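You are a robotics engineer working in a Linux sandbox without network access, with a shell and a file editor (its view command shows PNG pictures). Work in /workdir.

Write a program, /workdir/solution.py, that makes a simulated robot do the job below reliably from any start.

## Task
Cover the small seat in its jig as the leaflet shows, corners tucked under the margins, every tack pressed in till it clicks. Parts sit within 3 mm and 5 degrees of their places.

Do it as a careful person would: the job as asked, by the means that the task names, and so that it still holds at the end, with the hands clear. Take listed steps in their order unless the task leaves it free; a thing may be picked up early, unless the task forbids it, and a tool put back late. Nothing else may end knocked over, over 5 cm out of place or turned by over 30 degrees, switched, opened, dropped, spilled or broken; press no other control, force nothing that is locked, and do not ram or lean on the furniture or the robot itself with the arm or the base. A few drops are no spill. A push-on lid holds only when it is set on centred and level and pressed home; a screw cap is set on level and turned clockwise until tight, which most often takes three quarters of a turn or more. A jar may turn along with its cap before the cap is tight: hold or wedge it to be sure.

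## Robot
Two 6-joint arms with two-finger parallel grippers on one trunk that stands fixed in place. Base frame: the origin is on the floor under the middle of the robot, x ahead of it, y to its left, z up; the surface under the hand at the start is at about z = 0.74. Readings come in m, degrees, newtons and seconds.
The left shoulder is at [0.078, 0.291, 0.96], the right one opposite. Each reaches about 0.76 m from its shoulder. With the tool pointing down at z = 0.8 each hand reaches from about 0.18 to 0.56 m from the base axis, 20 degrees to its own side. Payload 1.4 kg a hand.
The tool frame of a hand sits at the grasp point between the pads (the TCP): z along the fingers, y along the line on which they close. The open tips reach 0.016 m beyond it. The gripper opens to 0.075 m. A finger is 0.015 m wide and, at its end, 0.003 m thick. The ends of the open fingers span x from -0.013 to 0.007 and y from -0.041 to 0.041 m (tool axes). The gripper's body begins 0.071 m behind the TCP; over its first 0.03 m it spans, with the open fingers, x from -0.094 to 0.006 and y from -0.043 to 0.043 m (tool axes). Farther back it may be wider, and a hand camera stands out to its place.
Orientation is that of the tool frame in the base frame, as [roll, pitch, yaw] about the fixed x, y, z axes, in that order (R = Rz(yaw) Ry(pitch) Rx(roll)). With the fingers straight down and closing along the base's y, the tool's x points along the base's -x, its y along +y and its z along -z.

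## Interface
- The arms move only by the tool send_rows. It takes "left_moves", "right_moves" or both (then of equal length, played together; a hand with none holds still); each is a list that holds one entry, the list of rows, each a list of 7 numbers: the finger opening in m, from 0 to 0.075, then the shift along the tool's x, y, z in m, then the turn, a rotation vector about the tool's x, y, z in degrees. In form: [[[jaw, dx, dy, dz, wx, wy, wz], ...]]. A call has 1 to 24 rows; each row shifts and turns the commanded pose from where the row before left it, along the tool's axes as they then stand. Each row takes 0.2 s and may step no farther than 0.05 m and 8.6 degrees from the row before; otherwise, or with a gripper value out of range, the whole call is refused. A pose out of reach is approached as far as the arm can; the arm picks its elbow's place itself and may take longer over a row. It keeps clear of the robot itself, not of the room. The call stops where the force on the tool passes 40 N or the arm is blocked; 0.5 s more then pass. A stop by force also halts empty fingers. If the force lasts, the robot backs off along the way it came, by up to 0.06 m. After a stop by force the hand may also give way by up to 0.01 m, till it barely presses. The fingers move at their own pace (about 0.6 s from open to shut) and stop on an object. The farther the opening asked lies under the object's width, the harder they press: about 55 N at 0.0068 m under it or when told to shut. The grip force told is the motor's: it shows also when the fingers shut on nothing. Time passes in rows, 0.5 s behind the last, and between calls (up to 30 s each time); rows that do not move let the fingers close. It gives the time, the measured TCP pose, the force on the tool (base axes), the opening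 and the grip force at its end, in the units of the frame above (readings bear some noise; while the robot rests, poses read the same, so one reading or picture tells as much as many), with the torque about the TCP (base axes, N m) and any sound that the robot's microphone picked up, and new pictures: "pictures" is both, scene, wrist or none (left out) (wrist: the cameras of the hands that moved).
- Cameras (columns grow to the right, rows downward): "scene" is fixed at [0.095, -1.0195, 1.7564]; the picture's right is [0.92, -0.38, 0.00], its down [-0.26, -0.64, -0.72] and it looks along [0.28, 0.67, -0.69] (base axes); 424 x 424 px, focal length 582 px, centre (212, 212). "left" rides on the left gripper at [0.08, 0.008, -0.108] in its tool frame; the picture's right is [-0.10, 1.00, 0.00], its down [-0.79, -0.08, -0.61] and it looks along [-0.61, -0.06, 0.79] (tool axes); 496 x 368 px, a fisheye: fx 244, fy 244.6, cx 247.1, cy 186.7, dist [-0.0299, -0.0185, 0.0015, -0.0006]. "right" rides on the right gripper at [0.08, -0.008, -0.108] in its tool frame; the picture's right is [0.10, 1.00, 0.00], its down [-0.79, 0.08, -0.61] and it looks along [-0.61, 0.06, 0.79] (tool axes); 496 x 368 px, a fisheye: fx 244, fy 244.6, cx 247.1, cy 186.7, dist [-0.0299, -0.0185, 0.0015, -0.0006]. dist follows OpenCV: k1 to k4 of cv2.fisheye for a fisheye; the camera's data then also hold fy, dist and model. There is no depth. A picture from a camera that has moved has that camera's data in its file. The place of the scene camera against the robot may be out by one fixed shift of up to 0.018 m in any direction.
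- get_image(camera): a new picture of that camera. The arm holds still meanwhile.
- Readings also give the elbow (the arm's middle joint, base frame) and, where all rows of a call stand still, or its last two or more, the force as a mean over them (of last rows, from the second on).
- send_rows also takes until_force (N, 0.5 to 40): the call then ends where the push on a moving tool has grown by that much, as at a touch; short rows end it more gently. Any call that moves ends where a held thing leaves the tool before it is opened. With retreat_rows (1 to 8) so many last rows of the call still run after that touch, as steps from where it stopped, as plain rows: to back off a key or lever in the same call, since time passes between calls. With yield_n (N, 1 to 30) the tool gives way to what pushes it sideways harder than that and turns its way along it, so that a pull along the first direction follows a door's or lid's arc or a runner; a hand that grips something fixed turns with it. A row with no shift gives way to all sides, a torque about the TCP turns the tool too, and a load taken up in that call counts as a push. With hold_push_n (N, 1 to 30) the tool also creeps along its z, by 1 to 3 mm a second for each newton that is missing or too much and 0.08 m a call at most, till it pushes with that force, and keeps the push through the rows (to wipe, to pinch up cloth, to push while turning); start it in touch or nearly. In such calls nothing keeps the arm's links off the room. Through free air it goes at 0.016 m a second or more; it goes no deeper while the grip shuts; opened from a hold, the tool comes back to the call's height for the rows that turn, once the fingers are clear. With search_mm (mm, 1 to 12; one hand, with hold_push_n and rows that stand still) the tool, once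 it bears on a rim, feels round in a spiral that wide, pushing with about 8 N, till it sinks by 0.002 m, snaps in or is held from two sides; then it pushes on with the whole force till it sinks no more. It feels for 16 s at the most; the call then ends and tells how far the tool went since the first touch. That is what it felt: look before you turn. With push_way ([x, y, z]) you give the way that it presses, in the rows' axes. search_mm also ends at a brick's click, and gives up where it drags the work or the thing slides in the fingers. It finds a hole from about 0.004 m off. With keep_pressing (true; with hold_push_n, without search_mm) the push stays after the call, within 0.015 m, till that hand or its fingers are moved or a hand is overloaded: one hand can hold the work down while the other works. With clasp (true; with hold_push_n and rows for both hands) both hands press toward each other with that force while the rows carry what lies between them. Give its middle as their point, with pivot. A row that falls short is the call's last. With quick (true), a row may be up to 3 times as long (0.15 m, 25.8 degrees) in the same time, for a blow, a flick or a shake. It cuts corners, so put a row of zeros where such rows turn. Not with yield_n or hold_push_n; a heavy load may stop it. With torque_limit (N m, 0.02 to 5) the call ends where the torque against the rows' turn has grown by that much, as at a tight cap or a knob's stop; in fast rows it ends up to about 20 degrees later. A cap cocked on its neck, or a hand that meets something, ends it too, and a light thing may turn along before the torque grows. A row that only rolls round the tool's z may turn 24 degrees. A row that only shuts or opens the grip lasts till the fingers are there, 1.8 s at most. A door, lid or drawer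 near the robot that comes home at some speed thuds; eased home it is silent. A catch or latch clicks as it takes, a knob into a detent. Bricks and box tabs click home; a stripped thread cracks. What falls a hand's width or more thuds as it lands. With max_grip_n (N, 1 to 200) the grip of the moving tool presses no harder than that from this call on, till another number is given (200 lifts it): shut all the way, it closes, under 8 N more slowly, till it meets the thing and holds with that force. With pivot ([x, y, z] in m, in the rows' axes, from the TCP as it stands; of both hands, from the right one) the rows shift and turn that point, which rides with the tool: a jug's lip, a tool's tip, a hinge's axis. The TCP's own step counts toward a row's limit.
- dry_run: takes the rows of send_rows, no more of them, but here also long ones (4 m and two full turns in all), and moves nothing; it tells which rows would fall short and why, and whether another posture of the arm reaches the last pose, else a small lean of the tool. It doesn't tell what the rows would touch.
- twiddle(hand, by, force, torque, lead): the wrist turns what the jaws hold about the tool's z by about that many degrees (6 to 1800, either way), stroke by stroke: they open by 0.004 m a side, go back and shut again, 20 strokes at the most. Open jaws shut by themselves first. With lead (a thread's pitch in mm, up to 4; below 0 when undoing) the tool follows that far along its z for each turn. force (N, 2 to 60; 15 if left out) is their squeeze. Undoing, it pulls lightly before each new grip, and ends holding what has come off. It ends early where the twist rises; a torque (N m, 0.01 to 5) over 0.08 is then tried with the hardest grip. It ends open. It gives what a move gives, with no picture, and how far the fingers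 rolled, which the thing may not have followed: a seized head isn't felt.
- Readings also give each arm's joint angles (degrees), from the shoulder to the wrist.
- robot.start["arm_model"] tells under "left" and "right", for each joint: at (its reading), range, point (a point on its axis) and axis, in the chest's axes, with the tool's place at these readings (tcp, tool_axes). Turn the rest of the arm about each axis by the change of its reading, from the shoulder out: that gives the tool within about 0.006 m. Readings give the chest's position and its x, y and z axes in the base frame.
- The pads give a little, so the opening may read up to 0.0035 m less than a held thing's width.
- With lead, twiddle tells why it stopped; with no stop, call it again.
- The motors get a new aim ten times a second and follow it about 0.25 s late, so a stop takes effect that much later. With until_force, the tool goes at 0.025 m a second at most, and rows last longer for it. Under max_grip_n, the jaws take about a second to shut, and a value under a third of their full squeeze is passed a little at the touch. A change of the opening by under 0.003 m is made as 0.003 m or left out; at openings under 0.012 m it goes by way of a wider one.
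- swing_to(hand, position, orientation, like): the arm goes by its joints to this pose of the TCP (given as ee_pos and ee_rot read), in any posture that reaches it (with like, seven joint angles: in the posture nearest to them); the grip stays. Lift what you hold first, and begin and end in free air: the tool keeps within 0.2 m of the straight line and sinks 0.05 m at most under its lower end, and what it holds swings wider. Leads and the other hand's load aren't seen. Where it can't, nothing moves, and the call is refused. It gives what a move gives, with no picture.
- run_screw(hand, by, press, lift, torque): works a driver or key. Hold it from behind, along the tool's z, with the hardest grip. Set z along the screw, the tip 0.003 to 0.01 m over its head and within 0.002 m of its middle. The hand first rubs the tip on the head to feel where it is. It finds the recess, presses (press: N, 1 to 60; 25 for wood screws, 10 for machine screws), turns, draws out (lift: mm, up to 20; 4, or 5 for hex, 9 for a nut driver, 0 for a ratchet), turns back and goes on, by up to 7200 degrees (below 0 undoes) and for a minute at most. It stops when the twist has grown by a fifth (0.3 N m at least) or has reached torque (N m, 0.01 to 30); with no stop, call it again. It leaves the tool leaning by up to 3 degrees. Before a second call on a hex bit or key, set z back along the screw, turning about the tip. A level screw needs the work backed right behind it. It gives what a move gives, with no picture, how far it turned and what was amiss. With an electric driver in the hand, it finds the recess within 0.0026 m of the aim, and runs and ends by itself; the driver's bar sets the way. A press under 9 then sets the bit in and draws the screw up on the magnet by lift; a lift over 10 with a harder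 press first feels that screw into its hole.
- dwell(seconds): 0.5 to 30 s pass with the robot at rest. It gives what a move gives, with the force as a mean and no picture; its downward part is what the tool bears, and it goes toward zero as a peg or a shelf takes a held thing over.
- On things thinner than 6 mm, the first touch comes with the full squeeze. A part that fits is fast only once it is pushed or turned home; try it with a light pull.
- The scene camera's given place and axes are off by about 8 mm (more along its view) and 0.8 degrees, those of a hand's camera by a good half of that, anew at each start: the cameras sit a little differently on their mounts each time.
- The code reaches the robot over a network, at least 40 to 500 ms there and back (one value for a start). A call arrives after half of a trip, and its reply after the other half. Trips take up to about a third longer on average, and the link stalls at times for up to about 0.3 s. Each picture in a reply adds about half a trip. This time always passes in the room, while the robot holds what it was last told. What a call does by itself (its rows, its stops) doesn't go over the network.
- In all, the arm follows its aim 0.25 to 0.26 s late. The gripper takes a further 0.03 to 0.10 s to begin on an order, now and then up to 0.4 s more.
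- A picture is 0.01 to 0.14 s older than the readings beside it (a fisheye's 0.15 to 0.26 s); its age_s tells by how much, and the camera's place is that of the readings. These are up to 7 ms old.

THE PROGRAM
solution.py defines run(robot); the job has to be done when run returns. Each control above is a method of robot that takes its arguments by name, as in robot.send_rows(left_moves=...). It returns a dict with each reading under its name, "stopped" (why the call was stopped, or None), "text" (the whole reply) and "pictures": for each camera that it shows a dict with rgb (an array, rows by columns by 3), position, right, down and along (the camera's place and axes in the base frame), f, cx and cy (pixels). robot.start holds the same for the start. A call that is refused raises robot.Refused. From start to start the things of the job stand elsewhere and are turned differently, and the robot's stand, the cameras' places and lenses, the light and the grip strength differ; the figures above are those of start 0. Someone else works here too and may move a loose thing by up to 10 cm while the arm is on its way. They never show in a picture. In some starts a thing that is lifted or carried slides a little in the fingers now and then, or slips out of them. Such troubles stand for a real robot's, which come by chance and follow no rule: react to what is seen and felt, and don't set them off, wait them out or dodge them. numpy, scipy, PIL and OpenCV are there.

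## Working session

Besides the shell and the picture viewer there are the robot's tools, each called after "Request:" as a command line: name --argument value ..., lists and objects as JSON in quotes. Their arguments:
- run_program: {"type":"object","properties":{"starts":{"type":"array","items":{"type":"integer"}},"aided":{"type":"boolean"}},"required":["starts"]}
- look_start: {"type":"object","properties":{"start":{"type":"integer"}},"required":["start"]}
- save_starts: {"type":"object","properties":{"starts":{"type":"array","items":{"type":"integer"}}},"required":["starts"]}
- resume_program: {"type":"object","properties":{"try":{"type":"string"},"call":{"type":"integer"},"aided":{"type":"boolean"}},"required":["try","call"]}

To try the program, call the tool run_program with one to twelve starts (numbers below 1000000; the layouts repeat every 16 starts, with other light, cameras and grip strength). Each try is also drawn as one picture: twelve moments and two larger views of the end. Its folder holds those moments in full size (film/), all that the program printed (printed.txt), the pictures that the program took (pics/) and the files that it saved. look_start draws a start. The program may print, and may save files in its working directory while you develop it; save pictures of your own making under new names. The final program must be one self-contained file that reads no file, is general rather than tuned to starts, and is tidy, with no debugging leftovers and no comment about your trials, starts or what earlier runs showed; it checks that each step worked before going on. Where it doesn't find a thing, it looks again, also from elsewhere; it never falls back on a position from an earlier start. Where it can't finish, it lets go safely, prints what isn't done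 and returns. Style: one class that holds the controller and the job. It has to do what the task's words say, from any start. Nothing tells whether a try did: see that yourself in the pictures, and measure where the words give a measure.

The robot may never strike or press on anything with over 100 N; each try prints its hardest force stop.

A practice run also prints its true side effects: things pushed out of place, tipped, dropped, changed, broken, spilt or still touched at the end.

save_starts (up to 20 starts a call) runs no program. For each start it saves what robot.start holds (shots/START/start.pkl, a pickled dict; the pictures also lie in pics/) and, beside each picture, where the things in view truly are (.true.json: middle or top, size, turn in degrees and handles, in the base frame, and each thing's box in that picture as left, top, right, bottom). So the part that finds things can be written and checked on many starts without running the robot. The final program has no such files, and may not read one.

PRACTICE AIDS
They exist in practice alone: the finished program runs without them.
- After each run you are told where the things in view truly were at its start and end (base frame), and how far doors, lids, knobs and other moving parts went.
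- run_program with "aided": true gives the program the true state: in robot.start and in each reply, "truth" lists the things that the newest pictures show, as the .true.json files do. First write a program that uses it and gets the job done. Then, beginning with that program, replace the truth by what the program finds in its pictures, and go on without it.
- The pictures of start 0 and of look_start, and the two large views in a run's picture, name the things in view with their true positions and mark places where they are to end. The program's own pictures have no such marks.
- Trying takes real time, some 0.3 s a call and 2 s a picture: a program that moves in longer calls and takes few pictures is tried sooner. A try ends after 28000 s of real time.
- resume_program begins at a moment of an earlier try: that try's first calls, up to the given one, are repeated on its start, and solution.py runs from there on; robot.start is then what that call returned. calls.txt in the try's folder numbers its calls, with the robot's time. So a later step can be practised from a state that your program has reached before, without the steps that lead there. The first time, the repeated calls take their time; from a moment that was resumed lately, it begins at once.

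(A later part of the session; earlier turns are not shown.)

```bash
cd /workdir && cat build.py dev_full.py tr.sh o.sh; cat t41.py
```

```text
"core.py -> solution.py without the notes"
import re,ast,sys
s=open('/workdir/core.py').read()
s=s.replace("    def note(self, *what):\n        pass\n\n","")
s=''.join(l for l in s.splitlines(True) if not l.lstrip().startswith('self.note('))
head='''"""Cover a small seat: foam and ply into the linen, corners in, margins over them, ten tacks pressed till they click.

The arms' readings are too coarse for this job. So the hand cameras keep measuring the arms' errors against the holes
of the jig and the parts, and every move is planned in the jig's frame with these errors taken out.
"""
'''
s=head+s+'''

def run(robot):
    SeatCoverer(robot).run()
'''
ast.parse(s); assert '.note(' not in s
open(sys.argv[1] if len(sys.argv)>1 else '/workdir/solution.py','w').write(s); print(len(s.splitlines()),'lines')
import sys; sys.path.insert(0,'/workdir')
from devx import *
import time
class Y(X):
    def prepare(s): X.prepare(s); s.slabs(); s.save('folded')
def job(r):
    s=Y(r); VERB[0]=0
    try: s.run()
    finally: say(s.holes,'cpu',round(time.process_time()),'t',s.reply['time_s']); s.save('end')
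def run(robot): main(robot,job)
#!/bin/bash
# troubles of runs
for d in runs/$1*; do echo "== $d $(grep -c snap $d/out.txt) snaps; $(tail -2 $d/out.txt | head -1 | sed "s/'home'/H/g; s/'empty'/e/g; s/'standing'/S/g; s/, //g" | cut -c1-100)"; grep -v '^#\|^   \|^CHECK\|^\[' $d/out.txt | cut -c1-130| sort | uniq -c | sort -rn; grep '^   !' $d/out.txt | grep -v 'snap None' | cut -c1-110; done
#!/bin/bash
# show out.txt of a run
for d in runs/$1*; do echo "== $d"; cat $d/out.txt | grep -v '^  File\|^    [a-z~^]\|^Trace\|^ *[~^]*$' | sed 's/drilled s/ply/; s/firm foam/foam/; s/\.0,/,/g; s/\.0\]/]/g; s/  */ /g' | cut -c1-${2:-200} | sed -n "${3:-1,400}p"; done
from t36 import *
SENSE=int(sys.argv[1])
for J in sorted(set(JS.values())):
    s=ideal(J); s.tacks=[]; s.active=s.arms['left']; out=[]
    for f in s.corners+s.margins: s.set_flap(f,-47,9)
    for f in s.corners+s.margins:
        f.tries=0; s.boxes.pop(f.name)
        try:
            arm,rot,way=s.plan_sweep(f,SENSE); s.active=arm
            P=SHUT_FINGERS@rot.T; h=P[:,2]-P[:,2].min(); ah=P@(SENSE*f.inward)
            e,hi=(np.where(h<l,ah,-1).argmax() for l in (0.009,0.025))
            e0=way[1]+P[e]-f.pivot
            out.append(f"{''.join(w[0] for w in f.name.split())}:{arm.side[0]} oh{np.degrees(np.arctan((ah[hi]-ah[e])/0.016)):.0f} ax{rot[:,2]@(SENSE*f.inward):.2f}")
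        except Trouble: out.append(f.name+' NONE')
    print(J,' '.join(out))
```

```bash
cd /workdir && sed -n 800,1200p core.py
```

```text
        rows, columns = np.mgrid[:rgb.shape[0]:4, :rgb.shape[1]:4]
        places = on_level(view, np.stack([columns, rows], -1) + 1.5, TABLE).clip(-2, 2)
        places = cv2.resize(places, rgb.shape[1::-1])
        view.on_table = np.minimum(places[..., 0] - TABLE_EDGE, places[..., 1] - TABLE_END) > 0.002
        view.grain = np.linalg.norm(places - view.pos, axis=-1) * (1 - 0.016 / (view.pos[2] - TABLE)) / view.lens.focal[0]

    def patch(self, view, point):
        """The surroundings of a point as the camera faces them, weighted for tack_match."""
        self.tint(view)
        ray = unit(point - view.pos)
        across = unit(np.cross(ray, view.rot[:, 1]))
        patch = Bag(eye=view.pos, ray=ray, distance=np.linalg.norm(point - view.pos),
                    plane=np.array([across, np.cross(ray, across)]))
        grid = np.mgrid[-0.024:0.0241:0.001, -0.024:0.0241:0.001].reshape(2, -1).T
        patch.grid = grid[np.linalg.norm(grid, axis=1) < 0.024]
        pixels = project(view, point + patch.grid @ patch.plane)
        head, pin, free, on_table = (sample(layer.astype(np.float32), pixels)
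                                     for layer in (view.head, view.pin, view.free, view.on_table))
        patch.head = free * np.minimum(2 * head - 1, on_table) / 180
        patch.pin = free * (2 * pin + 0.9 * head - 0.7) / 120
        patch.seen = free[np.linalg.norm(patch.grid, axis=1) < 0.01].mean()
        return patch

    def see_tacks(self, view):
        """The tacks in a picture. Heads may run together with other dark things, so the blobs' cores are tried too."""
        self.tint(view)
        blobs = ((view.head > 0.5) & view.on_table & (view.free > 0)).astype(np.uint8)
        blobs = cv2.morphologyEx(blobs, cv2.MORPH_OPEN, cv2.getStructuringElement(cv2.MORPH_ELLIPSE, (4, 4)))
        depth, from_pin = (cv2.distanceTransform(mask.astype(np.uint8), cv2.DIST_L2, 3) * view.grain
                           for mask in (blobs * (view.brown > 0.03), view.pin < 0.4))
        tacks = []
        for mask, area, score in ((blobs, 3e-5, 0.6), (depth > 0.0025, 4e-6, 0.9),
                                  ((depth > 0.001) & (from_pin < 0.009), 8e-6, 0.9)):
            _, _, boxes, middles = cv2.connectedComponentsWithStats(mask.astype(np.uint8))
            for box, middle in zip(boxes[1:], middles[1:]):
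                size = view.grain[int(middle[1]), int(middle[0])]
                known = any(np.linalg.norm(project(view, tack.head) - middle) * size < 0.012 for tack in tacks)
                if not known and size < 0.0014 and area < box[4] * size ** 2 < 5e-4 and max(box[2:4]) * size < 0.035:
                    tack = self.fit_tack(view, middle - 0.5 * (mask is blobs))
                    if (tack.score > score and self.is_brown(view, tack.head)
                            and all(np.linalg.norm(tack.head - other.head) > 0.012 for other in tacks)):
                        tacks.append(tack)
        return tacks

    @staticmethod
    def is_brown(view, head):
        """Whether a tack's head would have its colour; linen in the shade is as dark, but grey."""
        points = head + np.vstack([0.002 * CIRCLE, 0.0045 * CIRCLE]) @ view.rot.T[:2]
        return np.percentile(sample(view.brown, project(view, points)), 70) > 0.055

    def ground_under(self, point):
        """The height of what a tack would rest on at a place."""
        boxes = np.array(FIXTURES)
        over = (boxes[:, 0:4:2] < point[:2]).all(1) & (boxes[:, 1:4:2] > point[:2]).all(1)
        return boxes[over, 5].max(initial=TABLE)

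    def fit_tack(self, view, pixel, like=None):
        """The tack at a pixel that best explains a picture: lying, upside down or standing in a rack."""
        best = Bag(score=0.)
        grounds = (RIM,) if self.ground_under(on_level(view, pixel, RIM)) == RIM else (0., TABLE, RACK_HOLES[0, 2])
        for ground in grounds if like is None else (like.ground,):
            start = on_level(view, pixel, ground + 0.006)
            if like is None and ground not in [self.ground_under(start + np.r_[0.007 * way, 0]) for way in CIRCLE[::4]]:
                continue
            patch = self.patch(view, start)
            if patch.seen < 0.3:
                continue

            def place(poses):
                rise = np.radians(poses[:, 3])
                height = ground + HEAD_RADIUS * np.abs(np.cos(rise)) + HEAD_HALF * np.abs(np.sin(rise))
                heads = start + np.c_[poses[:, :2], 0 * rise] + np.outer((height - start[2]) / patch.ray[2], patch.ray)
                return heads, tack_axis(poses[:, 2], poses[:, 3])

            kinds = [[(0, 0, yaw, 0) for yaw in range(0, 360, 15)], [(0, 0, 0, 90)]]
            if like is not None:
                kinds = [[(0, 0, bearing(like.axis), np.degrees(np.arcsin(like.axis[2])).round())]]
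            elif np.linalg.norm(RACK_HOLES[:, :2] - start[:2], axis=1).min() < 0.006 and ground == RACK_HOLES[0, 2]:
                kinds = [[(0, 0, 0, -90)]]
            for poses in kinds:
                poses = np.array(poses, float)
                pose = poses[tack_match(patch, *place(poses)).argmax()]
                steps = np.diag([0.002, 0.002, 10, 10])[:2 if abs(pose[3]) > 80 else 3]
                for _ in range(16):
                    poses = pose + np.vstack([0 * pose, steps, -steps])
                    if len(steps) > 2 and like is None:
                        poses[:, 3] = self.pin_rise(*place(poses), ground)
                    scores = tack_match(patch, *place(poses))
                    pose, steps = poses[scores.argmax()], steps * (0.5 if scores.argmax() == 0 else 1)
                    if steps[0, 0] < 0.0001:
                        break
                head, axis = (values[0] for values in place(pose[None]))
                tack = Bag(head=head, axis=axis, ground=ground, score=scores.max() + 0.1 * (pose[3] < -80), tries=0)
                if axis[2] > -0.9 and like is None:
                    tack.score -= 100 * self.misfit(tack)
                if tack.score > best.score:
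                    best = tack
        return best

    def pin_rise(self, heads, axes, ground):
        """By how many degrees the pins of lying tacks have to slope up to clear the mat's edge."""
        level = unit(axes * [1, 1, 0])
        along = np.arange(0.006, PIN_END, 0.001)
        points = heads[:, None] + along[:, None] * level[:, None]
        over = (points[..., 0] > MAT_FRONT) & (np.abs(points[..., 1]) < MAT_SIDE)
        return np.degrees((over * np.arctan2(PIN_RADIUS - ground - HEAD_RADIUS, along)).max(1)).clip(0, 40) * (ground < 0)

    def misfit(self, tack):
        """How far a tack's head would be sunk into something, or would hang in the air."""
        across = unit(np.cross(tack.axis, [0.001, 0, 1]))
        rim = tack.head + HEAD_RADIUS * CIRCLE @ np.array([across, np.cross(tack.axis, across)])
        rim = np.vstack([rim + side * HEAD_HALF * tack.axis for side in (1, -1)])
        gap = box_gaps(rim, np.array(FIXTURES)).min()
        return max(abs(gap) - 0.0015, 0)

    # ---------------------------------------------------------------- keeping clear

    def shelf(self):
        """The box of the robot's own front."""
        front, _, top = self.heading.T @ (SHELF - self.origin)
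        return -1, front, -1, 1, top - 0.055, top

    def obstacles(self):
        heads = [bounds([hole + (TACK_TOP - HEAD_RADIUS) * UP], HEAD_RADIUS)
                 for hole, state in zip(PLY_HOLES, self.holes) if state != 'empty']
        return np.array(sum(self.boxes.values(), []) + heads + [self.shelf()])

    def clearance(self, pos, rot, jaw, ground=None, prey=None):
        """The least gap between the hand at a pose and anything else.

        A ground that the hand is meant to graze counts less, and so does the tack that it is after, which gives way.
        """
        balls, boxes = HAND if jaw is None else hand_balls(jaw), self.obstacles()
        points = pos + balls[:, :3] @ rot.T
        if ground is not None:
            boxes[np.abs(boxes[:, 5] - ground) < 0.0025, 5] -= 0.003
        gaps = box_gaps(points, boxes).min(1)
        for tack in self.tacks:
            if pos[2] < 0.1 and np.linalg.norm(tack.head - pos) < 0.2:
                near = tack_gaps(points, tack)
                gaps = np.minimum(gaps, np.maximum(near + 0.001, near / 4) if tack is prey else near)
        return (gaps - balls[:, 3]).min()

    def reaches(self, arm, pos, rot, rise=0.025):
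        """Whether the arm gets to a pose and to one above it with some joint travel to spare."""
        for lift in {0, rise}:
            goal = self.posture(arm, pos + lift * UP, rot) if self.stretch(arm, pos + lift * UP, rot) < 0.52 else None
            if goal is None or min((goal.q - arm.low).min(), (arm.high - goal.q).min()) < 0.03:
                return False
        return True

    def stretch(self, arm, pos, rot):
        """How far the wrist would be from the shoulder at a pose."""
        wrist = self.origin + self.heading @ (pos - rot @ [0.044, 0, 0.1665]) - arm.points[0]
        out, fingers = unit(wrist * [1, 1, 0]), self.heading @ rot[:, 2]
        return np.linalg.norm(wrist - 0.074 * unit(out * (fingers @ out) + UP * fingers[2]) - 0.02 * out - 0.041 * UP)

    def above(self, arm, pos, rot, rise):
        """A place over a pose, drawn back as far as the arm needs, or None."""
        places = (pos + [-back, 0, rise] for back in (0, 0.004, 0.01, 0.02, 0.03, 0.045))
        return next((place for place in places if self.reaches(arm, place, rot, 0)), None)

    def nearest_arms(self, point):
        return sorted(self.arms.values(), key=lambda arm: np.linalg.norm(self.origin + self.heading @ point - arm.points[0]))

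    def radial(self, arm, point):
        """The bearing of a point from the arm's foot."""
        return bearing(point - self.heading.T @ (arm.points[0] - self.origin))

    def vantage(self, arm, point, distance, side):
        """A free pose from which the hand's camera looks down on a point, or None."""
        for pitch, farther in ((-5, 0), (-5, 0.03), (10, 0.02), (10, 0.06), (25, 0.06), (25, 0.1), (35, 0.13)):
            for turned in (0, 30, -30, 60, -60, 90, -90):
                rot = attitude(self.radial(arm, point) + side + turned, pitch)
                pos = point - rot @ (arm.camera_pos + (distance + farther) * np.array([-0.33, 0, 0.944]))
                if self.clearance(pos, rot, 0.06) > 0.012 and self.reaches(arm, pos, rot, 0):
                    return pos, rot
        return None

    # ---------------------------------------------------------------- moving

    def send(self, arm, rows, rest=0, **options):
        """Play rows and then so many still ones, 24 to a call."""
        rows = rows + [[float(arm.jaw)] + [0.] * 6] * rest
        for i in range(0, len(rows), 24):
            try:
                self.take(self.robot.send_rows(**{arm.side + '_moves': [rows[i:i + 24]]}, **options))
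            except self.robot.Refused as refusal:
                arm.aim = arm.now.pos, arm.now.rot
                raise Trouble(f'a move was refused ({refusal})') from refusal
            if self.reply['stopped']:
                arm.aim = arm.now.pos, arm.now.rot
                break
        return self.reply

    def rows_to(self, arm, pos, rot, step):
        """Rows that take the arm's aim straight to a pose as the readings give it."""
        here, axes = arm.aim
        twist = rotvec(axes.T @ rot)
        count = int(max(np.linalg.norm(pos - here) / step, np.degrees(np.linalg.norm(twist)) / 8.4)) + 1
        rows = []
        for _ in range(count):
            rows.append([float(v) for v in (arm.jaw, *(axes.T @ (pos - here) / count), *np.degrees(twist / count))])
            axes = axes @ turn(twist / count)
        arm.aim = pos, rot
        return rows

    def move(self, arm, *poses, step=0.03, **options):
        """Go through poses of the jig's frame in straight lines."""
        goals = [self.goal(arm, pos, rot) for pos, rot in poses]
        return self.send(arm, [row for goal in goals for row in self.rows_to(arm, goal.pos, goal.rot, step)], **options)

    def nudge(self, arm, shift, spin=(0, 0, 0), step=0.01, **options):
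        """Shift and turn the aim by so much in the jig's frame."""
        pos, rot = arm.aim
        return self.send(arm, self.rows_to(arm, pos + self.heading @ shift, turn(self.heading @ spin) @ rot, step),
                         **options)

    def lag(self, arm):
        """How far the tool is from its aim, in the jig's axes."""
        return self.heading.T @ (arm.now.pos - arm.aim[0])

    def resync(self, arm):
        """In free air the tool follows its aim; where it is far off (over 1), the robot has cut the aim short."""
        off = max(np.linalg.norm(self.lag(arm)) / 0.012, np.linalg.norm(rotvec(arm.aim[1].T @ arm.now.rot)) / 0.05)
        if off > 1:
            arm.aim = arm.now.pos, arm.now.rot
        return off

    def ease(self, arm, shift, spin, rows=2, swirl=0., **options):
        """Shift and turn the aim with a dying quiver, which keeps the joints from sticking; maybe circling on the way."""
        pos, rot = arm.aim
        quivering = []
        for k in range(1, rows + 8):
            share, size = min(k / rows, 1), min((rows + 7 - k) / 8, 1)
            circle = swirl * np.array([np.cos(k * 1.3), np.sin(k * 1.3), 0]) * (k < rows)
            quivering += self.rows_to(arm, pos + share * shift + circle,
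                                      turn(share * spin) @ rot @ turn((-1) ** k * size * QUIVER), 0.045)
        return self.send(arm, quivering, **options)

    def steer(self, arm, pos, rot, gain=1., **options):
        """Ease the aim on by as much as the tool is off a pose, which makes up for a load's sag."""
        goal = self.goal(arm, pos, rot)
        return self.ease(arm, gain * (goal.pos - arm.now.pos), gain * rotvec(goal.rot @ arm.now.rot.T), **options)

    def close_in(self, arm, pos, rot, within=0.0008, rows=2, give=0.013):
        """Steer till the tool is at a pose, or is held up by more than it may give; the height matters least."""
        for attempt in range(4):
            blocked = self.reply['stopped'] or self.lag(arm)[2] > give
            if blocked or np.linalg.norm((pos - self.tool(arm)[0]) * [1, 1, 0.3]) < within:
                break
            self.steer(arm, pos, rot, gain=0.7 if attempt else 1, rows=2 if attempt else rows)

    def settle(self, arm, pos, rot, within=0.0007, rows=2):
        """Go to a near pose in free air and take out what the soft joints leave over."""
        goal = self.goal(arm, pos, rot)
        self.ease(arm, goal.pos - arm.aim[0], rotvec(goal.rot @ arm.aim[1].T), rows)
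        self.close_in(arm, pos, rot, within)
        if np.linalg.norm((pos - self.tool(arm)[0]) * [1, 1, 0.5]) > 0.004:
            raise Trouble(f'the {arm.side} hand doesn\'t get to its place')
        self.resync(arm)

    def raised(self, arm, pos, rot, level):
        """Joint angles for a pose lifted to a level, drawn in if it is out of reach there."""
        inward = unit((self.heading.T @ (arm.points[0] - self.origin) - pos) * [1, 1, 0])
        for back in (0, 0.02, 0.05, -0.03, -0.06):
            goal = self.posture(arm, np.r_[pos[:2], max(pos[2], level)] + back * inward, rot)
            if goal is not None:
                return goal.q
        return None

    def route(self, arm, pos, rot, goal):
        """Joint angles from here to a goal, by way of the lowest level at which the hand stays clear."""
        here, axes = self.tool(arm)
        offset = self.heading @ here + self.origin - arm.now.pos, self.heading @ pos + self.origin - goal.pos
        twist = (rotvec(self.heading @ axes @ arm.now.rot.T), rotvec(self.heading @ rot @ goal.rot.T))
        best = (-np.inf, None)
        for level in (-1, 0.06, 0.09, 0.125, 0.16, 0.21):
            stops = [arm.now.q, goal.q]
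            if level > 0:
                if level < min(here[2], pos[2]):
                    continue
                stops[1:1] = [self.raised(arm, p, r, level) for p, r in ((here, axes), (pos, rot)) if p[2] < level]
                if any(q is None for q in stops):
                    continue
            legs = [np.linspace(a, b, int(np.abs((b - a) * [2, 2, 1.5, 1, 1, 1]).max() / 0.13) + 2)[1:]
                    for a, b in zip(stops, stops[1:])]
            way = np.vstack([arm.now.q] + legs)
            gaps, places = [], []
            for share, q in zip(np.linspace(0, 1, len(way)), way):
                p, r = forward(arm, q)[:2]
                p = self.heading.T @ (p + (1 - share) * offset[0] + share * offset[1] - self.origin)
                r = self.heading.T @ turn((1 - share) * twist[0] + share * twist[1]) @ r
                gaps.append(self.clearance(p, r, arm.jaw if arm.held is None else arm.width))
                places.append(p)
            gone = np.r_[0, np.cumsum(np.linalg.norm(np.diff(places, axis=0), axis=1))]
            wanted = np.minimum(0.7 * gaps[0] + 0.2 * gone, 0.7 * gaps[-1] + 0.2 * (gone[-1] - gone))
            spare = (gaps - np.minimum(wanted, 0.025 + 0.01 * (arm.held is not None)))[1:-1].min(initial=1)
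            if spare > best[0] and min(gaps[1:]) > min(0, gaps[0]):
                best = (spare, legs)
                if spare > -0.001:
                    break
        if best[1] is None:
            raise Trouble(f'the {arm.side} hand has no clear way')
        return best[1]

    def travel(self, arm, pos, rot, jaw=None):
        """Go to a pose in free air, by the joints and over whatever is in the way."""
        self.resync(arm)
        goal = self.goal(arm, pos, rot)
        arm.jaw = arm.jaw if jaw is None else jaw
        rows = [[float(arm.jaw)] + [0.] * 6] * (3 if arm.held is None and arm.jaw < arm.width - 0.005 else 0)
        for leg in self.route(arm, pos, rot, goal):
            for q in leg:
                rows += self.rows_to(arm, *forward(arm, q)[:2], 0.048)
            rows.append([float(arm.jaw)] + [0.] * 6)
        self.send(arm, rows, rest=1)
        if self.resync(arm) > 2 or self.reply['stopped']:
            raise Trouble(f'the {arm.side} arm was stopped on its way')

    def grip(self, arm, jaw, force=None, **options):
        arm.jaw = jaw
        if force is not None:
            options['max_grip_n'] = force
        self.send(arm, [], rest=1 if force is None else 4, **options)
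        return arm.width

    def picture(self, arm):
        """A picture from the hand's camera, taken once the arm is at rest."""
        for _ in range(3):
            before = arm.now.q
            self.send(arm, [], rest=1, pictures='wrist')
            if np.abs(arm.now.q - before).max() < np.radians(0.25):
                break
        return self.make_view(arm, self.reply['pictures'][arm.side])

    # ---------------------------------------------------------------- finding the jig

    def park(self, arm):
        side = 1 if arm.side == 'left' else -1
        self.travel(arm, self.heading.T @ ([0.27, side * 0.53, 1.0] - self.origin), self.heading.T @ attitude(side * 45, 15))

    def use(self, arm):
        """One arm works at a time; the other waits at its side."""
        if self.active is not None and self.active is not arm:
            self.park(self.active)
        self.active = arm

    def find_rack(self, arm):
        """Look for the arm's own rack; returns the picture, the marks of its holes and its middle in the base frame."""
        side, holes = (1, RACK_HOLES[:5]) if arm.side == 'left' else (-1, RACK_HOLES[5:])
        for x, y, z in ((0.38, 0.3, 0.97), (0.38, 0.2, 0.97), (0.38, 0.42, 0.97), (0.3, 0.3, 0.95), (0.44, 0.3, 0.94)):
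            self.travel(arm, np.array([x, side * y, z]) - self.origin, attitude(), jaw=0.075)
            view = self.picture(arm)
            pixels = wood_holes(view.rgb)
            seen = on_level(view, pixels, holes[0, 2])
            for inner in (holes, holes[[0, 1, 2, 4]], holes[[0, 1, 3, 4]], holes[[0, 2, 3, 4]]):
                _, pairs, _, _ = match_pattern(inner[:, :2], seen[:, :2], np.arange(-30, 31, 2), 0.35, 0.006)
                if len(pairs) == len(inner):
                    middle = np.mean([seen[k] - inner[i] + holes[2] for i, k in pairs], 0)
                    return view, [(None, inner[i], pixels[k], 0.15) for i, k in pairs], middle + self.origin
        raise Trouble(f'the {arm.side} rack of the jig is nowhere to be seen')

    def find_jig(self):
        """Set the jig's frame by its two racks."""
        left, right = self.arms.values()
        first, second = (left, right) if left.now.pos[1] > -right.now.pos[1] else (right, left)
        self.park(second)
        found = {}
        for arm in (first, second):
            found[arm.side] = self.find_rack(arm)
            self.park(arm)
        self.heading = about_z(bearing(found['left'][2] - found['right'][2]) - 90)
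        self.origin = (found['left'][2] + found['right'][2]) / 2 - self.heading @ RACK_HOLES.mean(0)
        self.boxes = {'fixtures': FIXTURES}
        for view, marks, _ in found.values():
            self.learn(view, marks)
        for flap in self.corners + self.margins:
            self.set_flap(flap, -35, 2)
        for slab in (self.foam, self.ply):
            self.boxes[slab.name] = [bounds(slab.home + SLAB_CORNERS, 0)]

    def survey(self):
        """Show each hand's camera the jig from many sides, which tells the arm's errors."""
        for slab, side, arm in ((self.ply, -1, self.arms['right']), (self.foam, 1, self.arms['left'])):
            self.use(arm)
            for x, y, z, yaw, pitch in SURVEY:
                try:
                    self.travel(arm, np.array([x, side * y, z]), attitude(side * yaw, pitch), jaw=0.075)
                except Trouble:
                    continue
                view = self.picture(arm)
                if slab.part is None:
                    self.spot_slab(view, slab, slab.home)
                self.learn(view, self.find_marks(view))
        feet = [self.heading.T @ (arm.points[0] - self.origin) + self.fit[arm.params][BASE] for arm in self.arms.values()]
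        self.heading = about_z(90 - bearing(feet[0] - feet[1]))
        self.origin = np.mean([arm.points[0] for arm in self.arms.values()], 0) - self.heading @ np.mean(feet, 0)
        for _ in range(4):
            self.refit(self.sightings)
```

```bash
cd /workdir && cat t36.py | head -30; sed -i 's#start0/start.pkl#shots/0/start.pkl#' t36.py; timeout 500 python t41.py 1
```

```text
from devx import *
import devx,time
devx.say=lambda *a:None
T=pickle.load(open('alltacks.pkl','rb'))
JS={0:(.51,-.08),15:(.51,-.08),1:(.56,-.03),13:(.56,-.03),2:(.51,-.03),5:(.51,-.03),9:(.51,-.03),11:(.51,-.03),3:(.51,-.13),12:(.51,-.13),4:(.51,-.18),6:(.46,-.03),7:(.46,-.08),8:(.46,-.08),10:(.46,-.08),14:(.46,.02)}
def ideal(J):
    s=X.load(Bag(truth=None),'runs/038_start0/folded.pkl'); s.note=lambda *a:setattr(s,'last',a[-1])
    s.origin=np.r_[J,0.752]; s.heading=np.eye(3)
    for a in s.arms.values(): s.fit[a.params]=ARM_PRIOR; a.slack_at=None
    return s
def mk(s,c,tilt,rng):
    for _ in range(300):
        if tilt>170: ax=UP
        elif tilt<10: ax=-UP
        else: ax=tack_axis(rng.uniform(-180,180),tilt-91.)
        h=c-0.007*ax; g=s.ground_under(h)
        t=Bag(head=h,axis=ax,ground=g,tries=1,score=1)
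        if tilt>170 or tilt<10 or (s.misfit(t)==0 and box_gaps((h+PIN_END*ax)[None],np.array(s.fixtures)).min()>0.001): return t
if __name__=='__main__':
    rng=np.random.default_rng(int(sys.argv[1]))
    for L in range(int(sys.argv[1])%2,16,2):
        s=ideal(JS[L]); s.tacks=[t for t in (mk(s,c,tilt,rng) for c,yaw,tilt in T[L]) if t]; out=[]
        for t in s.tacks:
            t0=time.time()
            try:
                arm,g,pl=s.plan_shift(t)
                if g.gap<0.0015 or s.last is None or time.time()-t0>3: out.append(f'{np.round(t.head*1000).astype(int).tolist()} {round(bearing(t.axis))}/{round(np.degrees(np.arcsin(t.axis[2])))} {arm.side[0]} {g.kind} p{g.pitch} g{g.gap*1000:.1f} {s.last} {time.time()-t0:.0f}s'.replace(', ',','))
            except Trouble: out.append(f'{np.round(t.head*1000).astype(int).tolist()} {round(bearing(t.axis))}/{round(np.degrees(np.arcsin(t.axis[2])))} NONE')
        print(L,len(s.tacks),' | '.join(out),flush=True)
(0.46, -0.08) blc:l oh10 ax-0.01 brc:r oh11 ax-0.02 flc:r oh3 ax0.00 frc:r oh8 ax0.04 bm:r oh26 ax-0.20 lm:r oh9 ax0.03 rm:r oh12 ax-0.00 fm:r oh13 ax-0.02
(0.46, -0.03) blc:l oh12 ax-0.04 brc:r oh21 ax-0.18 flc:r oh9 ax-0.08 frc:l oh10 ax-0.11 bm:l oh32 ax-0.37 lm:l oh12 ax-0.01 rm:r oh9 ax0.04 fm:r oh11 ax0.01
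(0.46, 0.02) blc:l oh21 ax-0.18 brc:r oh12 ax-0.05 flc:r oh10 ax-0.10 frc:l oh9 ax-0.09 bm:l oh29 ax-0.28 lm:l oh10 ax0.05 rm:r oh13 ax-0.01 fm:r oh12 ax-0.01
(0.51, -0.18) blc:r oh43 ax-0.62 brc:r oh19 ax-0.23 flc:r oh2 ax0.00 frc:r oh8 ax-0.04 bm:r oh35 ax-0.55 lm:r oh11 ax0.01 rm:r oh12 ax-0.00 fm:r oh13 ax-0.01
(0.51, -0.13) blc:l oh36 ax-0.48 brc:r oh17 ax-0.19 flc:r oh1 ax0.00 frc:r oh12 ax-0.05 bm:r oh35 ax-0.53 lm:r oh9 ax-0.07 rm:r oh9 ax0.04 fm:r oh12 ax0.02
(0.51, -0.08) blc:l oh20 ax-0.13 brc:r oh16 ax-0.15 flc:r oh3 ax0.00 frc:r oh9 ax0.02 bm:r oh35 ax-0.52 lm:l oh12 ax-0.00 rm:r oh12 ax-0.01 fm:r oh12 ax-0.01
(0.51, -0.03) blc:l oh22 ax-0.17 brc:r oh19 ax-0.22 flc:r oh9 ax-0.06 frc:l oh12 ax-0.04 bm:l oh43 ax-0.64 lm:l oh13 ax-0.02 rm:r oh11 ax0.01 fm:r oh13 ax-0.03
(0.56, -0.03) blc:l oh35 ax-0.43 brc:r oh40 ax-0.47 flc:r oh8 ax-0.04 frc:r oh20 ax-0.16 bm:r oh55 ax-0.73 lm:l oh13 ax-0.03 rm:r oh11 ax0.01 fm:r oh13 ax-0.01
```

```bash
cd /workdir && sed -n 1200,1580p core.py
```

```text
    # ---------------------------------------------------------------- the foam and the ply

    def spot_slab(self, view, slab, around):
        """Seek a slab's two finger holes in a picture and give the slab a fresh pose by them."""
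        pairs = []
        for z in {slab.home[2], slab.seated, slab.seated + 0.025, slab.seated + 0.05}:
            places, scores = ring_map(view, np.r_[around[:2], z], np.eye(3)[:2], FINGER_HOLE_RADIUS, 0.15, slab.name)
            first = places[scores.argmax()]
            scores = scores * (np.abs(np.linalg.norm(places - first, axis=1) - 0.058) < 0.007)
            rough = np.array([first, places[scores.argmax()]])
            pairs += [(scores.max(), hole_pair(view, rough, lean)) for lean in LEANS if scores.max() > 0.5]
        if not pairs:
            return False
        plainness, best = max(pairs, key=lambda pair: pair[0] + pair[1].score)
        for step in (0, 4, 4, 2, 2, 1, 1):
            best = max([best] + [hole_pair(view, best.ends, best.lean + step * way) for way in CIRCLE[::4]],
                       key=lambda pair: pair.score)
        if plainness + best.score < 1.1:
            return False
        middle, rot = best.ends.mean(0), about_z(bearing((best.ends[0] - best.ends[1]) @ best.tilt) % 180 - 90)
        on_battens = on_level(view, project(view, middle), slab.home[2])
        if np.linalg.norm(on_battens - slab.home) < 0.03 and abs(middle[2] - slab.home[2]) < 0.04:
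            self.set_slab(slab, on_battens, rot, [0.015, 0.015, 0.0003, 0.002, 0.002, 0.06])
        else:
            self.set_slab(slab, middle, best.tilt @ rot, [0.02, 0.02, 0.02, 0.03, 0.03, 0.06])
        return True

    def find_slab(self, slab, around):
        """Look for a slab where it should be, and then all along its way to the seat."""
        slab.part = None
        for place in [around, around + [-0.07, 0, 0]] + [slab.home * [0, share, 1] for share in (0, 0.5, 1, 1.3, -0.4)]:
            for arm in self.nearest_arms(place):
                pose = self.slab_vantage(arm, place)
                if pose is not None:
                    self.use(arm)
                    self.travel(arm, *pose, jaw=0.075)
                    view = self.picture(arm)
                    found = self.spot_slab(view, slab, place)
                    self.learn(view, self.find_marks(view))
                    if found:
                        return
                    break
        raise Trouble(f'the {slab.name} is nowhere to be seen')

    def look_at(self, place):
        """Look down on a place from well above, with the working arm if it can; None if neither gets there."""
        for arm in [self.active] + self.nearest_arms(place):
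            pose = self.slab_vantage(arm, place)
            if pose is not None:
                self.use(arm)
                self.travel(arm, *pose, jaw=0.075)
                return self.look(arm)
        return None

    def slab_vantage(self, arm, place):
        for pitch, distance in ((5, 0.2), (15, 0.2), (25, 0.22), (35, 0.24)):
            rot = attitude(self.radial(arm, place), pitch)
            pos = place - rot @ (arm.camera_pos + distance * np.array([-0.3, 0, 0.954]))
            if self.clearance(pos, rot, 0.075) > 0.02 and self.stretch(arm, pos, rot) < 0.5 and self.reaches(arm, pos, rot, 0):
                return pos, rot
        return None

    def slab_pose(self, arm, slab, held, place, least=0., steepest=20):
        """The tool's pose that has a held slab's lowest edge at a place's height, as level as the reach allows."""
        for tilt in np.radians(np.arange(0, steepest + 1, 2)):
            axes = turn([0, -tilt, 0])
            rot = axes @ held.rot.T
            pos = place + max(slab.half[0] * np.sin(tilt), least) * UP + slab.thickness * axes[:, 2] - rot @ held.pos
            if self.stretch(arm, pos, rot) < 0.508:
                return pos, rot
        return None, None

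    def plan_carry(self, slab, place, drop):
        """The arm, the slab's pose in its tool's axes and how far the slab is to drop at a place; or None."""
        middle, axes = self.fit[slab.part][:3], turn(self.fit[slab.part][3:])
        ways = [(abs(pitch - 25) / 6 + abs(roll) / 5 + tilt / 3 + more / 0.008 + (arm is not self.active) / 2,
                 arm.side, pitch, roll, tilt, drop + more)
                for arm in self.arms.values() for pitch in (0, 10, 18, 25, 28, 31, 33)
                for roll in range(-6, 7, 3) for tilt in (0, 4, 8, 10) for more in (0, 0.008)]
        for _, side, pitch, roll, tilt, fall in sorted(ways):
            arm, (offset, rot) = self.arms[side], slab_hold(pitch, roll, slab.depth)
            held = Bag(pos=-rot.T @ offset, rot=rot.T)
            poses = [(middle + axes @ offset, axes @ rot), self.slab_pose(arm, slab, held, place, fall, tilt),
                     self.slab_pose(arm, slab, held, np.r_[place[:2], CARRY], 0, tilt + 8)]
            if all(pos is not None and self.reaches(arm, pos, rot, 0) and self.clearance(pos, rot, None) > 0.002
                   for pos, rot in poses):
                return arm, held, fall
        return None

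    def take_slab(self, arm, slab, held):
        """Put the fingertips into a slab's two holes and pinch the web between them."""
        def grasp(rise):
            rot = turn(self.fit[slab.part][3:]) @ held.rot.T
            return self.above(arm, self.fit[slab.part][:3] - rot @ held.pos, rot, rise), rot

        self.travel(arm, *grasp(0.055), jaw=0.075)
        if sum(mark[0] == slab.part for mark in self.look(arm).marks) < 2:
            raise Trouble(f'the {slab.name} isn\'t where it was')
        arm.jaw = 0.054
        self.settle(arm, *grasp(slab.depth + 0.007), within=0.001, rows=4)
        self.steer(arm, *grasp(0), rows=4)
        if self.tool(arm)[0][2] > grasp(0)[0][2] + 0.005:
            raise Trouble(f'the fingers don\'t go into the {slab.name}\'s holes')
        if not 0.018 < self.grip(arm, 0, slab.squeeze) < 0.05:
            raise Trouble(f'the fingers don\'t get hold of the {slab.name}')

    def check_hold(self, arm, name, least):
        if arm.width < least or self.reply['stopped']:
            raise Trouble(f'the {name} has left the fingers')

    def see_held_slab(self, arm, slab, held):
        """Measure how a slab hangs in the fingers."""
        self.check_hold(arm, slab.name, 0.015)
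        view = self.picture(arm)
        pos, rot = view.tool_pos, view.tool_rot
        fit = outline_fit(view, slab, pos + rot @ held.pos, rot @ held.rot)
        self.note(arm, 'held', fit)
        if fit is not None:
            shift, spin = rot.T @ (fit[0] - pos) - held.pos, rotvec(rot.T @ fit[1] @ held.rot.T)
            trust = 1 if np.linalg.norm(shift) > 0.003 else 0.6
            held.pos, held.rot = held.pos + trust * shift, turn(trust * spin) @ held.rot

    def lift_slab(self, arm, slab, held):
        """Raise a slab over the flaps, out from under a margin if it lies close to the seat, and level it."""
        _, y, top = self.fit[slab.part][:3]
        aside = np.clip(0.286 - abs(y), 0, 0.025) * np.sign(y) * (abs(y) > 0.2 and top < RIM)
        slab.part = None
        self.boxes.pop(slab.name)
        pos, rot = self.tool(arm)
        steps = ((0, 0.012), (aside, 0.022), (aside, max(CARRY + slab.thickness - top, 0.022)))
        places = [self.above(arm, pos + [0, shift, 0], rot, rise) for shift, rise in steps]
        if any(place is None for place in places):
            places = [self.above(arm, pos, rot, rise) for _, rise in steps]
        self.move(arm, *((place, rot) for place in places), step=0.015)
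        self.see_held_slab(arm, slab, held)
        self.resync(arm)
        pos, rot = self.tool(arm)
        corners = pos + (held.pos + (SLAB_CORNERS - slab.thickness * UP) @ held.rot.T) @ rot.T
        if corners[:, 2].min() < CARRY - 0.014:
            level = self.slab_pose(arm, slab, held, np.r_[corners.mean(0)[:2] - [0.01, 0], CARRY])
            if level[0] is not None and self.reaches(arm, *level, 0):
                self.steer(arm, *level, rows=4)
                self.see_held_slab(arm, slab, held)

    def carry_slab(self, slab, place, drop):
        """Take a slab by its finger holes and let it down at a place, or first where the other arm can get at it."""
        plan = self.plan_carry(slab, place, drop)
        if plan is None:
            place = slab.halfway
            plan = self.plan_carry(slab, place, 0.002)
        if plan is None:
            raise Trouble(f'neither arm can carry the {slab.name} from where it lies')
        arm, held, drop = plan
        self.use(arm)
        self.note(arm, 'plan', arm.side, np.degrees(np.arcsin(held.rot[2, :2])), drop, place)
        self.take_slab(arm, slab, held)
        start = self.tool(arm)
        self.lift_slab(arm, slab, held)

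        def over(height, least=0.):
            return self.slab_pose(arm, slab, held, np.r_[place[:2], height], least)

        across = over(CARRY - self.lag(arm)[2] - 0.004)
        if across[0] is None:
            self.move(arm, (start[0] + 0.005 * UP, start[1]), step=0.015)
            raise Trouble(f'the {slab.name} hangs askew')
        self.move(arm, across, step=0.025)
        self.see_held_slab(arm, slab, held)
        self.steer(arm, *over(CARRY - 0.012))
        self.see_held_slab(arm, slab, held)
        self.close_in(arm, *over(RIM + 0.008), rows=6, give=0.006)
        self.check_hold(arm, slab.name, 0.015)
        self.note(arm, 'entry', over(RIM + 0.008)[0])
        self.steer(arm, *over(place[2] - 0.001, drop), rows=12, swirl=0.0008)
        if not drop and not self.reply['stopped']:
            self.ease(arm, self.goal(arm, *over(place[2] - 0.001)).pos - arm.aim[0], np.zeros(3), rows=12, swirl=0.002)
        self.note(arm, 'down')

    def let_go(self, arm, jaw, rise=0.04):
        """Open the fingers and draw the hand up."""
        self.grip(arm, jaw)
        self.draw_up(arm, rise)

    def draw_up(self, arm, rise):
        pos, rot = self.tool(arm)
        if np.linalg.norm(self.lag(arm)) > 0.008:
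            self.send(arm, self.rows_to(arm, arm.now.pos, arm.now.rot, 0.012))
        if pos[2] < 0.12:
            place = self.above(arm, pos, rot, rise)
            self.nudge(arm, rise * UP if place is None else place - pos, step=0.012)

    def seat_slab(self, slab):
        """Bring a slab into the seat. If it keeps lying high, it is taken out and the linen is spread again."""
        around, lowerings = slab.home, 0
        for _ in range(14):
            if slab.part is None:
                self.find_slab(slab, around)
            pose = self.fit[slab.part]
            self.note(self.active, 'found', pose)
            low = pose[2] < slab.seated + 0.004
            if low and np.abs(pose[:2]).max() < 0.0028 and np.abs(pose[3:]).max() < 0.04:
                self.boxes.pop(slab.name)
                self.floor = slab.seated
                return
            around = pose[:3].copy()
            try:
                if lowerings < 2 or low and abs(pose[1]) < 0.05:
                    self.carry_slab(slab, self.floor * UP, slab.drop)
                    lowerings += abs(self.tool(self.active)[0][1]) < 0.05
                elif abs(pose[1]) < 0.24:
                    self.carry_slab(slab, slab.halfway, 0.002)
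                else:
                    lowerings = 0
                    for flap in self.margins + self.corners:
                        self.attempt(self.spread, flap)
                    continue
            except Trouble as trouble:
                print(f'{trouble}; looking again')
            if slab.part is None:
                around = np.r_[self.tool(self.active)[0][:2], slab.seated]
                for flap in self.corners + self.margins:
                    self.set_flap(flap, -47, 9)
            slab.part = None
            self.let_go(self.active, 0.053)
            self.loosen()
        raise Trouble(f'the {slab.name} doesn\'t sit in the middle of the seat')

    # ---------------------------------------------------------------- the corners and the margins

    def plan_sweep(self, flap, sense):
        """The arm, the tool's axes and the way for shut fingers that sweep a flap in and lay it flat (sense 1), or out.

        Fingers that overhang the flap or point at its hinge tend to jam it.
        """
        ways, push = [], sense * flap.inward
        for arm in self.arms.values():
            radial = self.radial(arm, flap.pivot)
            for turned, pitch, roll in product(range(-120, 121, 15), (-25, -12, 0, 12, 24, 34, 42, 48, 53), (0, 15, -15)):
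                rot = attitude(radial + turned, pitch, roll)
                points = SHUT_FINGERS @ rot.T
                height, ahead = points[:, 2] - points[:, 2].min(), points @ push
                edge, higher = (np.where(height < limit, ahead, -1).argmax() for limit in (0.009, 0.025))
                overhang = np.degrees(np.arctan((ahead[higher] - ahead[edge]) / 0.016))
                cost = (max(overhang, 8) / 12 + 5 * max(rot[:, 2] @ flap.inward + 0.25 * (sense < 0), 0)
                        + abs(turned) / 90 + abs(roll) / 30 + abs(pitch - 12) / 60 + (arm is not self.active) / 2)
                ways.append((cost, arm, rot, points[edge], points[height.argmin()], overhang))
        for _, arm, rot, edge, tip, overhang in sorted(ways, key=lambda way: way[0]):
            reach = 0.0315 - 0.002 * (overhang > 30) - 0.001 * min(flap.tries, 2) - 0.003 * (sense < 0)
            angles = np.linspace(-70 if overhang < 25 else -60, 15, 6) if sense > 0 else np.linspace(100, -35, 9)
            sweep = [(0.047, angles[0] + 20 * (sense < 0))] + [(reach, angle) for angle in angles]
            for along in (0,) if not len(flap.eyelets) else (0.03, -0.03, flap.half - 0.017, 0.017 - flap.half):
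                hinge = flap.pivot + along * flap.axis
                way = [hinge + radius * turn(np.radians(angle) * flap.axis) @ UP - edge for radius, angle in sweep]
                if sense > 0:
                    way += [hinge + inward * flap.inward + up * UP - tip for inward, up in ((0.016, 0.013), (0.022, 0.))]
                way = [np.maximum(pos, [-1, -1, self.floor + 0.001 - tip[2]]) for pos in way]
                way.insert(0, way[0] + (0.03 if sense > 0 else 0.06) * UP)
                if (all(self.stretch(arm, pos, rot) < 0.506 for pos in way)
                        and all(self.clearance(pos + 0.002 * UP, rot, 0., RIM) > 0.0028 for pos in way if sense > 0)
                        and all(self.clearance(pos, rot, None) > 0.002 for pos in way)
                        and all(self.reaches(arm, way[k], rot, 0) for k in (0, 1, -1))):
                    return arm, rot, way
        raise Trouble(f'neither hand can get at the {flap.name}')

    def sweep(self, flap, sense):
        box = self.boxes.pop(flap.name, [])
        arm, rot, way = self.plan_sweep(flap, sense)
        self.use(arm)
        self.note(arm, 'fold', flap.name, arm.side, np.round(way[1], 3), np.round(rot[:, 2], 2), np.round(rot[:, 0], 2))
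        self.boxes[flap.name] = box
        self.travel(arm, way[0], rot, jaw=0.)
        self.settle(arm, way[1], rot, within=0.002, rows=4)
        self.move(arm, *((pos, rot) for pos in way[2:]), step=0.006)
        return arm

    def spread(self, flap):
        """Turn a flap back out, in case a slab has brushed it in."""
        self.set_flap(flap, 0, 45)
        flap.part = None
        self.draw_up(self.sweep(flap, -1), 0.03)
        self.set_flap(flap, -47, 9)

    def fold(self, flap):
        """Sweep a flap in from outside and press it down on the ply."""
        arm = self.sweep(flap, 1)
        self.nudge(arm, -0.004 * UP, rest=1)
        self.nudge(arm, 0.03 * UP)
        self.set_flap(flap, 91.3, 1.5)
        self.boxes.pop(flap.name)

    def lies_flat(self, view, flap):
        """Whether a margin's eyelets show flat on the ply, or a corner's linen covers it."""
        if len(flap.eyelets):
            return sum(mark[0] == flap.part for mark in view.marks) >= 2
        pixels = project(view, [flap.pivot + inward * flap.inward + along * flap.axis
                                for inward in (0.018, 0.022, 0.026) for along in (-0.003, 0, 0.003)])
        shares = looks_like('linen', view, sample(view.rgb, pixels)) * sample(view.free, pixels)
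        self.note(self.active, 'corner', flap.name, shares.mean())
        return shares.mean() > 0.7

    def fold_flaps(self, flaps):
        for _ in range(4):
            for flap in flaps:
                try:
                    self.fold(flap)
                except Trouble as trouble:
                    print(f'{trouble}; trying again')
                    self.let_go(self.active, 0.)
                    self.set_flap(flap, 91.3, 1.5)
                flap.tries += 1
            self.loosen()
            for place in [np.array([0.01, 0, RIM])] + [flap.pivot + 0.02 * flap.inward for flap in flaps]:
                view = self.look_at(place) if flaps else None
                flaps = [flap for flap in flaps if view is None or not self.lies_flat(view, flap)]
            if not flaps:
                return
            for flap in flaps:
                self.set_flap(flap, 0, 45)
                flap.part = None
        raise Trouble(f'the {flaps[0].name} doesn\'t stay down')

    # ---------------------------------------------------------------- tacks

    def grasps(self, tack):
        """Ways to take a tack, each with its merit: across the head, by the pin or end to end."""
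        if abs(tack.axis[2]) > 0.85:
            yaws = range(-165, 181, 15)
            ways = list(product(['head'], yaws, [0], [(0.028, 0, 0), (0.022, 0, 0), (0.028, -0.004, 0)]))
            ways += product(['pin'] if tack.axis[2] > 0 else [], yaws, [0.0135], [(0.018, 0, 0)])
        else:
            yaws = bearing(tack.axis) + np.array([0, 180])
            jaws = [(0.028, 0, 0)] + [(0.022, 0, aside) for aside in (0, 0.002, -0.002, 0.0035, -0.0035, 0.005, -0.005)]
            ways = list(product(['head'], yaws, (0, 0.003, -0.003), jaws))
            ways += product(['pin'], yaws, (0.012, 0.015, 0.018), [(0.014, 0, 0), (0.009, 0, 0)])
            ways += product(['ends'], yaws + 90, [0.007], [(0.032, ahead, 0) for ahead in (0, 0.003, -0.003)])
        for kind, yaw, along, (jaw, ahead, aside) in ways:
            point = tack.head + along * tack.axis + about_z(yaw) @ [ahead, aside, 0]
            depth = min(0.0045 if kind == 'pin' else 0.006, point[2] - tack.ground - 0.0012)
            for pitch in PITCHES:
                rot = attitude(yaw, pitch)
                pos = point - rot @ [-0.002 + 0.005 * np.sin(np.radians(pitch)), 0, 0.013]
                pos[2] = point[2] - depth + finger_extent(rot, -UP)
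                gap = self.clearance(pos, rot, jaw, tack.ground, tack)
                if gap > -0.001 - 0.0004 * min(tack.tries, 3):
                    merit = (1000 * min(gap, 0.0035) - {'head': 0, 'pin': 1.2, 'ends': 1.5}[kind] - abs(pitch - 5) / 60
                             - 150 * (abs(along) * (kind == 'head') + abs(ahead)) - 50 * abs(aside) + 20 * jaw)
                    yield Bag(kind=kind, pos=pos, rot=rot, jaw=jaw, yaw=yaw, pitch=pitch, merit=merit)

    def steep_grasp(self, arm, tack):
        """A grasp from which the hand can go on to hold the tack pin down over the seat, or None."""
        if tack.axis[2] < -0.9:
            grasps = [grasp for grasp in self.grasps(tack) if grasp.pitch > 45]
            grasps.sort(key=lambda grasp: abs(wrap(grasp.yaw - self.radial(arm, tack.head))) / 60 - grasp.merit)
            return next((grasp for grasp in grasps if self.reaches(arm, grasp.pos, grasp.rot)), None)
        if abs(tack.axis[2]) > 0.1 or tack.ground > 0:
            return None
        rot = attitude(bearing(-tack.axis), -STEEP)
        pos = tack.head + tack.axis * (0.0055 - finger_extent(rot, tack.axis))
        pos[2] = tack.ground + 0.0015 + finger_extent(rot, -UP)
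        if self.clearance(pos, rot, 0.027, tack.ground) > 0.002 and self.reaches(arm, pos, rot):
            return Bag(kind='head', pos=pos, rot=rot, jaw=0.027)
        return None

    def lay_bys(self, arm, start):
        """Free places on the mat, the handiest first, where a tack would lie right for an arm's steep grasp.

        With no arm named, the tack may lie any way.
        """
        spots = [np.array([x, y, HEAD_RADIUS]) for x in (-0.16, -0.18, -0.09) for y in np.arange(-0.42, 0.43, 0.03)]
        spots.sort(key=lambda spot: np.linalg.norm(spot) + 0.5 * np.linalg.norm(spot - start) + 0.1 * (spot[0] < -0.17))
        for head in spots:
            near = min([np.linalg.norm(tack.head - head) for tack in self.tacks], default=1)
            if near < 0.04 or box_gaps(head[None], self.obstacles()[2:]).min() < 0.022:
                continue
            yaws = np.arange(-133, 134, 7) if arm else np.array([90, -90, 45, -45, 135, -135])
            if arm:
                suits = [all(self.steep_grasp(arm, Bag(head=head + [shift, 0, 0], axis=tack_axis(yaw, 0), ground=0.))
                             for shift in (0.005, -0.005)) for yaw in yaws]
                leeway = distance_transform_cdt(np.r_[False, suits, False])[1:-1]
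                yaws = [yaws[k] for k in np.argsort(-leeway) if leeway[k] > 1][:4]
```

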